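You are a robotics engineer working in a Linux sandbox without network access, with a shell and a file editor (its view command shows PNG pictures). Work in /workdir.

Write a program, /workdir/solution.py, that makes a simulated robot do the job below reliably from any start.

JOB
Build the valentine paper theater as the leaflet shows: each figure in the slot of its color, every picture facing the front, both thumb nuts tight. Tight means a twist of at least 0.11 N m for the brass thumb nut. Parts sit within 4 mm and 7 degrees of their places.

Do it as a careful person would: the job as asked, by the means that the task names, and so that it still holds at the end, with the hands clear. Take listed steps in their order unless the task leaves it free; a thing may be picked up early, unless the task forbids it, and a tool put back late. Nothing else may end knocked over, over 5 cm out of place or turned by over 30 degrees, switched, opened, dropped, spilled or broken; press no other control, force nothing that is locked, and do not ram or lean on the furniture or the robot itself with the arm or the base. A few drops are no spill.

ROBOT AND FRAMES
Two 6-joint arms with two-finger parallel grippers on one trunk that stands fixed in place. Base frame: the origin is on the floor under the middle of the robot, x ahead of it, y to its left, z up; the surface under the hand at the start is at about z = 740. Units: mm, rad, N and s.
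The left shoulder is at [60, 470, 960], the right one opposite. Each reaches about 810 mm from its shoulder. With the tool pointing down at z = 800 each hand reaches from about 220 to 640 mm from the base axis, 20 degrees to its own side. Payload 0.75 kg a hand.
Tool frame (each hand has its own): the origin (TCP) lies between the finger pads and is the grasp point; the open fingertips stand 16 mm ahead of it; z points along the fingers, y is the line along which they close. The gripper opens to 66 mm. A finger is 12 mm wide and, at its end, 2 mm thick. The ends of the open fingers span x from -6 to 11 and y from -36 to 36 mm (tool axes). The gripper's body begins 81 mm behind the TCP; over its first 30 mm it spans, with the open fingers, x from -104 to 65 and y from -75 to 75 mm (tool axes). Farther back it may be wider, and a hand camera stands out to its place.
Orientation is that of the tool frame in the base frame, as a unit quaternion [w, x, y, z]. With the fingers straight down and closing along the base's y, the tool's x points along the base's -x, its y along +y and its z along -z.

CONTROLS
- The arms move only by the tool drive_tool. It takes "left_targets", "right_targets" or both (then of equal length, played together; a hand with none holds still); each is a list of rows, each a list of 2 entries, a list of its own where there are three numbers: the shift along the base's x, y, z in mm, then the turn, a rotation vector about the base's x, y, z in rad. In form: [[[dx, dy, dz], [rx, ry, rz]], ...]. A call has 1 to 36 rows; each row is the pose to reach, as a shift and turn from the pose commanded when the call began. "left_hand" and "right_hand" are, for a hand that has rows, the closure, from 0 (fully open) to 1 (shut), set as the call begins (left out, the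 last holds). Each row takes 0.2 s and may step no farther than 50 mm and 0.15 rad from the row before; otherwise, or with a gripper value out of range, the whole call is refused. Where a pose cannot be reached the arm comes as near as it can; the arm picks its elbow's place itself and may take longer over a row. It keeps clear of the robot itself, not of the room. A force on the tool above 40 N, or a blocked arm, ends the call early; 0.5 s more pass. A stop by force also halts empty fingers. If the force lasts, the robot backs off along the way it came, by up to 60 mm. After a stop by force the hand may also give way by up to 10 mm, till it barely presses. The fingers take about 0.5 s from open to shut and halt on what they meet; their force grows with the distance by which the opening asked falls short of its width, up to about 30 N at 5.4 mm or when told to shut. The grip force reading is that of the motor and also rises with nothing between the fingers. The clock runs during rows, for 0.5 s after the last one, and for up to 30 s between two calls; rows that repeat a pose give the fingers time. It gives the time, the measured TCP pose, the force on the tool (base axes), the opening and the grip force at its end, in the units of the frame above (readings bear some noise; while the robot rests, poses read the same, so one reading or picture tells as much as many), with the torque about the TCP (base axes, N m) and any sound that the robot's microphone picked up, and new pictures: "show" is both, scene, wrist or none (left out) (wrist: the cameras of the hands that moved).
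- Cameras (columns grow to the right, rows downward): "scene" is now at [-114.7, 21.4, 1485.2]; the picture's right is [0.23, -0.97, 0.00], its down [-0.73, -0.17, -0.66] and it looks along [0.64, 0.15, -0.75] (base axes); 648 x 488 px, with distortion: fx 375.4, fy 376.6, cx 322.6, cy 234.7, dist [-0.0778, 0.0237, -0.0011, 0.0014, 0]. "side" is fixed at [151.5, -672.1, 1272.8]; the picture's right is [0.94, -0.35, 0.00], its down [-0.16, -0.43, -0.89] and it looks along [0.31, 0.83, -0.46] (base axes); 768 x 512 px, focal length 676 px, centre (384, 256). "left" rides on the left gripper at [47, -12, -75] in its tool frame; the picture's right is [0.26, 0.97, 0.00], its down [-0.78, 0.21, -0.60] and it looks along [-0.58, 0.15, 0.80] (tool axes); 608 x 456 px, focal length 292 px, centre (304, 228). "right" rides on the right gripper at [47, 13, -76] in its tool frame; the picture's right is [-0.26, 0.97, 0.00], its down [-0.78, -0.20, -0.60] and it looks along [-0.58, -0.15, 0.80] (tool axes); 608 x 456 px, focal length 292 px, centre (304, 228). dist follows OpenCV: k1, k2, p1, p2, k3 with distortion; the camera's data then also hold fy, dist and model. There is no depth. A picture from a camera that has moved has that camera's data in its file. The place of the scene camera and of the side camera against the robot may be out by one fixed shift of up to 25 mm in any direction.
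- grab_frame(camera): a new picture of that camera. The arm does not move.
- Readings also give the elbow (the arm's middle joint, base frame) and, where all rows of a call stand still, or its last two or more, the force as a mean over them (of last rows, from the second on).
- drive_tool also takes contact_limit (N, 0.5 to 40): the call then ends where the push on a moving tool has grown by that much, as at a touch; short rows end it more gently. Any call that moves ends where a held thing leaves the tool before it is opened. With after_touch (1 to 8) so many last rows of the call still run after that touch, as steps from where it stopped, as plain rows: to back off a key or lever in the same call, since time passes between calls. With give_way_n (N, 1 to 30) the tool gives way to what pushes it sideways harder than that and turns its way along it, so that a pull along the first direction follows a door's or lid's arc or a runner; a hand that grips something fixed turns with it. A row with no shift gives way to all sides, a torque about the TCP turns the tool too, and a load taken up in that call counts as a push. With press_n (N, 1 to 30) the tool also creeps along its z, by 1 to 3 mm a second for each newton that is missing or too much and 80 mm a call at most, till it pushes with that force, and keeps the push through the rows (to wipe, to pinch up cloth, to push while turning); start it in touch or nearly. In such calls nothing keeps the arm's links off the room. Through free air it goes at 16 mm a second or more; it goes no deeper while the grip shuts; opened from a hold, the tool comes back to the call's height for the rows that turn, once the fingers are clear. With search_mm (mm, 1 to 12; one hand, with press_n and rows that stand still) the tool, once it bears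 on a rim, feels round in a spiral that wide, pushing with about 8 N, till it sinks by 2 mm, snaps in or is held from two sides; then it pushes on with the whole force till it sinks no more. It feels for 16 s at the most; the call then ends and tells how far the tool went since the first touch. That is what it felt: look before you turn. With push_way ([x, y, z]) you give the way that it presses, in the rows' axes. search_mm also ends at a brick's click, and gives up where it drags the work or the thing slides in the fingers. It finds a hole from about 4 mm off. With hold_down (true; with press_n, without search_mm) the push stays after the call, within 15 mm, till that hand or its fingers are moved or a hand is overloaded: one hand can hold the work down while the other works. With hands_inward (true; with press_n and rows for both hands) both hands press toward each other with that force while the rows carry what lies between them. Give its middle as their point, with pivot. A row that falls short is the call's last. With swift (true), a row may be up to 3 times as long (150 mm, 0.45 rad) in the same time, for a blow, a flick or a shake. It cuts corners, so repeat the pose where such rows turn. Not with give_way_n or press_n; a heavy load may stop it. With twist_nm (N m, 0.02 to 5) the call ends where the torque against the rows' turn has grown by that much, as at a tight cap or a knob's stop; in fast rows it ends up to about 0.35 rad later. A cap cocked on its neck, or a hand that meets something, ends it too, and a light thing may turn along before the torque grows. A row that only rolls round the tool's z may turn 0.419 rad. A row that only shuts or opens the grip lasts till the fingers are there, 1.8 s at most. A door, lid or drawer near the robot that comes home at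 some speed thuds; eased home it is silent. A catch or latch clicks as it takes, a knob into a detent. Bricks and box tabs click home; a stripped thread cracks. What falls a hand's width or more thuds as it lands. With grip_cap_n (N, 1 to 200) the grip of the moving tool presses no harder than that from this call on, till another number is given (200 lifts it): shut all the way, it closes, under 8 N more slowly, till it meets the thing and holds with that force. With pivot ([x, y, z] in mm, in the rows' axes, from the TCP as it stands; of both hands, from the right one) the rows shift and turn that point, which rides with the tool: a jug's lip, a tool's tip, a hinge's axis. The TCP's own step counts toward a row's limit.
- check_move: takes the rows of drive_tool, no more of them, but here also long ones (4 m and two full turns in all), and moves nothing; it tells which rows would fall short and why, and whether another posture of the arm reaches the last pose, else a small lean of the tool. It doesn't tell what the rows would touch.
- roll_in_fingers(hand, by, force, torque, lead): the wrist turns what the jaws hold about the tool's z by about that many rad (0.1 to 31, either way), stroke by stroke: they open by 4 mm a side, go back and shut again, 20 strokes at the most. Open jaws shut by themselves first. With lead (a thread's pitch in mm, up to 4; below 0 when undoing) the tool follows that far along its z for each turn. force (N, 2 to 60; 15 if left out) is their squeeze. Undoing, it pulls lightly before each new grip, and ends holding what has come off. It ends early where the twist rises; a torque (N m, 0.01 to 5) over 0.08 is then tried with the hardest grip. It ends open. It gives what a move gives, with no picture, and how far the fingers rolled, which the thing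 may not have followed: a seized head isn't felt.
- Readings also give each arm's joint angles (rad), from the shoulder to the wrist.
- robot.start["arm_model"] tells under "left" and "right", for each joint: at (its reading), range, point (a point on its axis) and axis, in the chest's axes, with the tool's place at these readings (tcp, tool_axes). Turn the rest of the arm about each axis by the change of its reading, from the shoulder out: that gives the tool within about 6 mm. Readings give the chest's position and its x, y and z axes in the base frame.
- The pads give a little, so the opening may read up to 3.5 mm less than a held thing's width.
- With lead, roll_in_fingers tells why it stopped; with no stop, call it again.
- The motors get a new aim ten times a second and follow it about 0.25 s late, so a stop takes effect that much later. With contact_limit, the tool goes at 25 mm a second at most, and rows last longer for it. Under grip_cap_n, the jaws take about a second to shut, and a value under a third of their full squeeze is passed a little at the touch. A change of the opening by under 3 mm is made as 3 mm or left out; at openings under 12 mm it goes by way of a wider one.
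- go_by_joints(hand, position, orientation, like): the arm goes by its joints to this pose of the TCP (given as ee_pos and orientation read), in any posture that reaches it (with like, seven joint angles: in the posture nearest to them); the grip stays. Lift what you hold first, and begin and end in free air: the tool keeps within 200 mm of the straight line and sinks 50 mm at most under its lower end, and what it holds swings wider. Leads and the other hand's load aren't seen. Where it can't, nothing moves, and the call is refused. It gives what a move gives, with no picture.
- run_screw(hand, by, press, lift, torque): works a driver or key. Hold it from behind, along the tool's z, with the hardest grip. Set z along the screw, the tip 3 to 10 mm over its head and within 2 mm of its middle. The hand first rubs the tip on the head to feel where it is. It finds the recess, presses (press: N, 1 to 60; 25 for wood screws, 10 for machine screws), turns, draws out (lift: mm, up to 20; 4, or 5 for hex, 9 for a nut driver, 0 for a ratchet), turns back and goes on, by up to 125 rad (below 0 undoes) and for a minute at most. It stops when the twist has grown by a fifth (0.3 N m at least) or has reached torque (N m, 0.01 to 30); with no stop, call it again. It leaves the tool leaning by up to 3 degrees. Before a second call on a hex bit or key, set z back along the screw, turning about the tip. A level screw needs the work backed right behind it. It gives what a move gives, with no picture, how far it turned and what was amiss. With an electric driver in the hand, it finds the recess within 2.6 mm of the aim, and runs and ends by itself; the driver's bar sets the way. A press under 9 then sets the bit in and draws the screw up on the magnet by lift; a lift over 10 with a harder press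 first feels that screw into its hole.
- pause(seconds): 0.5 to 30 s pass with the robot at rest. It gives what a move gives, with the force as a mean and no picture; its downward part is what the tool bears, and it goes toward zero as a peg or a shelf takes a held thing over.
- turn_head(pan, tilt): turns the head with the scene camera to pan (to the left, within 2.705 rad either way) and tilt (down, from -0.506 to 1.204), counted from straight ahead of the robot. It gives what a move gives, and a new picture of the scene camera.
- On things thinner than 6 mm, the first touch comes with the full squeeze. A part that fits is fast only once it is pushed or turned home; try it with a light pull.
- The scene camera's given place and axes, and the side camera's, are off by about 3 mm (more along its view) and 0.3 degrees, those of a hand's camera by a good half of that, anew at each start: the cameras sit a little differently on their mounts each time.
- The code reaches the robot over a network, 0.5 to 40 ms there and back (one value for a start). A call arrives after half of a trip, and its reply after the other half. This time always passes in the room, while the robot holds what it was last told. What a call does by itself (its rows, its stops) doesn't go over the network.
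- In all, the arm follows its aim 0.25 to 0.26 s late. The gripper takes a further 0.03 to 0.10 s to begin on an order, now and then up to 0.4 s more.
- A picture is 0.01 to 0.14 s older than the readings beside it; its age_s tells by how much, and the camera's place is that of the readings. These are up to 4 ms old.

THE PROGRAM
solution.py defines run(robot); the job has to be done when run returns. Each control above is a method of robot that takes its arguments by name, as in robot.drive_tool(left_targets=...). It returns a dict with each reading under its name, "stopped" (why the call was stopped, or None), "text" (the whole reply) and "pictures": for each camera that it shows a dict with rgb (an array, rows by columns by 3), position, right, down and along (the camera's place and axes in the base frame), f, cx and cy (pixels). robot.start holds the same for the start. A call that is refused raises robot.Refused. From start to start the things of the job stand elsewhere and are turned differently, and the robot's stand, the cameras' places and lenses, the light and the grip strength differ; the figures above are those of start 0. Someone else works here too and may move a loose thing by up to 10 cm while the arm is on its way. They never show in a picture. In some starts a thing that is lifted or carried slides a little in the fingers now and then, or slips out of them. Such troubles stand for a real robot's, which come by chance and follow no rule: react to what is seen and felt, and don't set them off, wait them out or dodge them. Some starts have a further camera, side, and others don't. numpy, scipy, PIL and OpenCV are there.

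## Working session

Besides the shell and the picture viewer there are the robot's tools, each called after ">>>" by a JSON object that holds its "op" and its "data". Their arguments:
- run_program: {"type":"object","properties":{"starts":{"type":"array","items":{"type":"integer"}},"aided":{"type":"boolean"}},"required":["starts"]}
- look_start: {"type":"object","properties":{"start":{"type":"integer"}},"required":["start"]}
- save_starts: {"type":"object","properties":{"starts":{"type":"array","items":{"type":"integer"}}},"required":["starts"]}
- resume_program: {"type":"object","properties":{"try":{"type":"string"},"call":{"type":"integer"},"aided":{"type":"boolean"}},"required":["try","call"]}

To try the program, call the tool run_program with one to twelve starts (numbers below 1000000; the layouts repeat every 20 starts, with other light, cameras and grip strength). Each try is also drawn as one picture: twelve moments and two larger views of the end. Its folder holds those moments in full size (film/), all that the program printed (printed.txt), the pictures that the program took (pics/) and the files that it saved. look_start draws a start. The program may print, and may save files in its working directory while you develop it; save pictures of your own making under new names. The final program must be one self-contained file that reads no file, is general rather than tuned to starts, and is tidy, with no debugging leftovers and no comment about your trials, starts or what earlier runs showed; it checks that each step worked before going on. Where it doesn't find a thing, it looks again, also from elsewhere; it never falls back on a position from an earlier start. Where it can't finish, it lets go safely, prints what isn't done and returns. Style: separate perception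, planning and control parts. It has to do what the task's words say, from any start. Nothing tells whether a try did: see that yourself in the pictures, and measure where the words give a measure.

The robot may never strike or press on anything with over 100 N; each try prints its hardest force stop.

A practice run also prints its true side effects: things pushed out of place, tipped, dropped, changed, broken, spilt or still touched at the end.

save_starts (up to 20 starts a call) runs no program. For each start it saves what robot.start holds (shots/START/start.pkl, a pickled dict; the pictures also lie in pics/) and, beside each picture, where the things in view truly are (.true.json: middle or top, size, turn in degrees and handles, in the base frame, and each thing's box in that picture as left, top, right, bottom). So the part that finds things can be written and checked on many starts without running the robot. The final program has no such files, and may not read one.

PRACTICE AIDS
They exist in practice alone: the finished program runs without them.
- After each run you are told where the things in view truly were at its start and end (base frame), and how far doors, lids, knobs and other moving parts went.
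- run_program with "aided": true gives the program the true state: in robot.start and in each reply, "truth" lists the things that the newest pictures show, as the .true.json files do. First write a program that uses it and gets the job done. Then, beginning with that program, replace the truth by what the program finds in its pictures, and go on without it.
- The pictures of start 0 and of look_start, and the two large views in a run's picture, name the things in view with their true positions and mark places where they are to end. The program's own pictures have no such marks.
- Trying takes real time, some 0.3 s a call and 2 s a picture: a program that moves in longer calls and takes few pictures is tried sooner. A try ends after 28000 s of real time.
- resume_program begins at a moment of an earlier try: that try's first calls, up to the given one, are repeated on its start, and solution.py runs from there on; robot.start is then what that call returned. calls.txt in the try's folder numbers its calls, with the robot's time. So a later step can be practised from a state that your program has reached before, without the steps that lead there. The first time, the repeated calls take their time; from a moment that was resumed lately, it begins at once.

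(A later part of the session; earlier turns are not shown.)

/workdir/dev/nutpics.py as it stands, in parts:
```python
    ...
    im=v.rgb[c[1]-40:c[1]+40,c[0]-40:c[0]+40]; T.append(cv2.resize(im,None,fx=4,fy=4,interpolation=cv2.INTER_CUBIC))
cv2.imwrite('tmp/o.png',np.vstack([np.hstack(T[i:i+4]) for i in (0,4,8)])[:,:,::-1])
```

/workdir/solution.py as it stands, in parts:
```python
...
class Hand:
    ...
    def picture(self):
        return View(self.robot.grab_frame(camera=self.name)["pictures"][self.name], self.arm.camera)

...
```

```bash
cd /workdir; export OMP_NUM_THREADS=1 OPENBLAS_NUM_THREADS=1; python3 - <<'E'
import cv2,numpy as np,glob,os
T=[]
for s in (1024,1025,1027,1028,1029,1030,1031,1032,1033):
    f=sorted(glob.glob('runs/033_start%d/film/*.png'%s))[-1]; im=cv2.imread(f); h,w=im.shape[:2]
    im=cv2.resize(im[int(.05*h):int(.6*h),int(.22*w):int(.8*w)],(400,290),interpolation=cv2.INTER_CUBIC); cv2.putText(im,str(s),(5,20),0,0.6,(0,255,255),2); T.append(im)
n=sum('grab_frame' in l or 1 for l in open('runs/033_start1029/calls.txt'))
calls=[l.split() for l in open('runs/033_start1029/calls.txt')]
k=sum(c[-1]=='grab_frame' for c in calls[:404])
P=sorted(p for p in glob.glob('runs/033_start1029/pics/*.png') if not os.path.basename(p).startswith('000'))
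for p in P[k-1:k+2]:
    im=cv2.imread(p); im=im if 'scene' in p else cv2.rotate(im,cv2.ROTATE_180); im=cv2.resize(im,(400,290)); cv2.putText(im,'1029 '+os.path.basename(p),(5,20),0,0.6,(0,255,255),2); T.append(im)
cv2.imwrite('tmp/o.png',np.vstack([np.hstack(T[i:i+4]) for i in (0,4,8)]))
E
cmp solution.py runs/033_start1029/solution.py && echo same
```

```text
same
```

View /workdir/tmp/o.png

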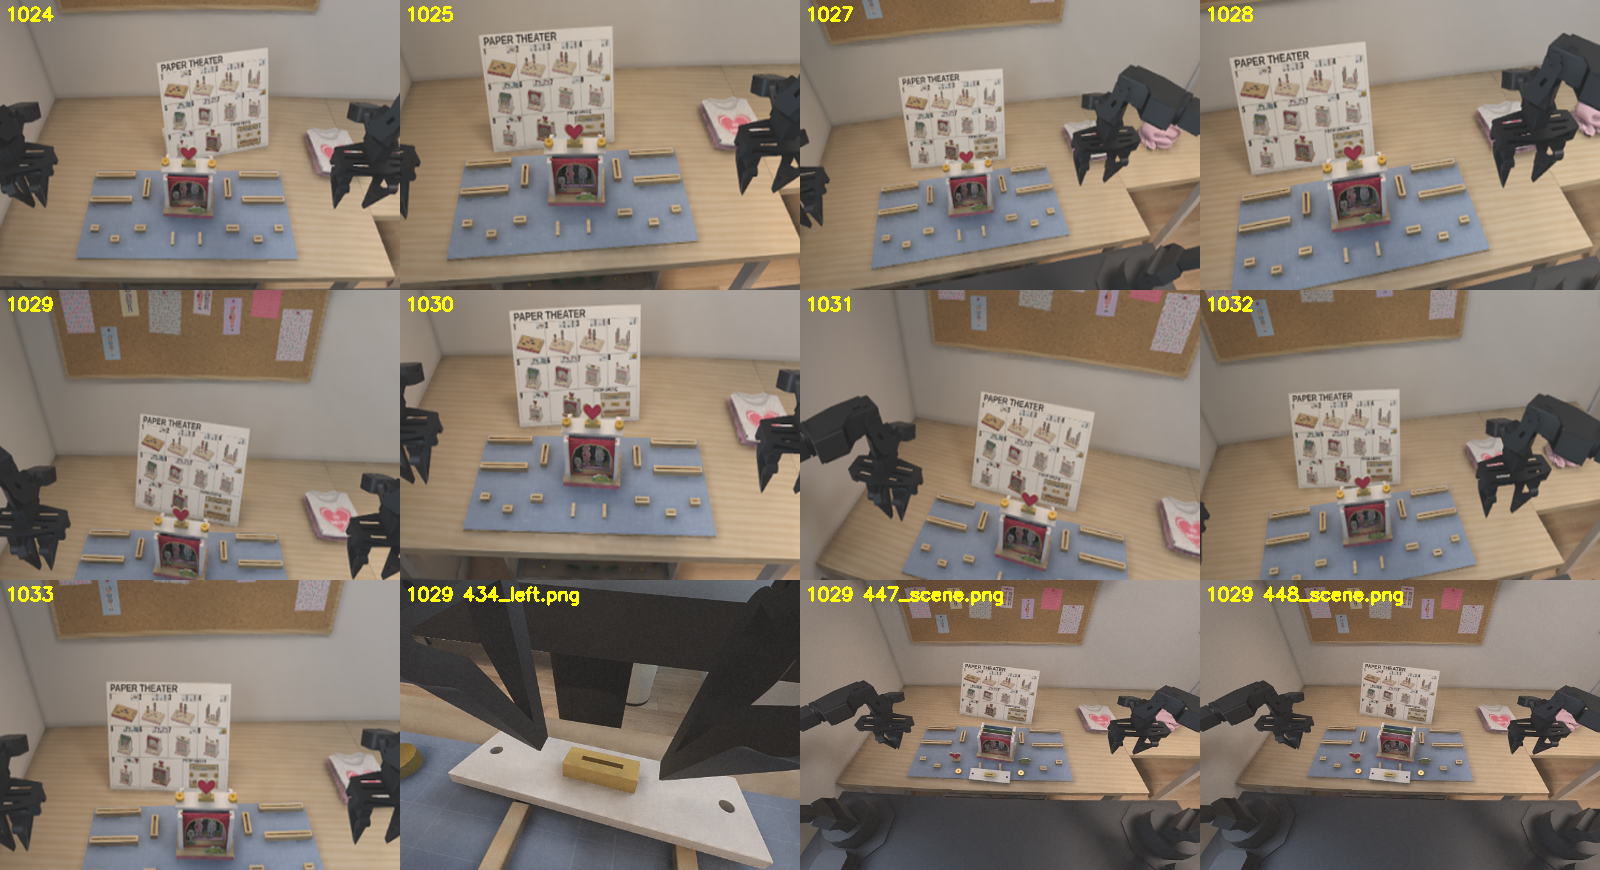

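```bash
cd /workdir && cmp solution.py bak/solution_033.py && echo identical && python3 -m py_compile solution.py && echo compiles && wc -l solution.py
```

```text
identical
compiles
2648 solution.py
```

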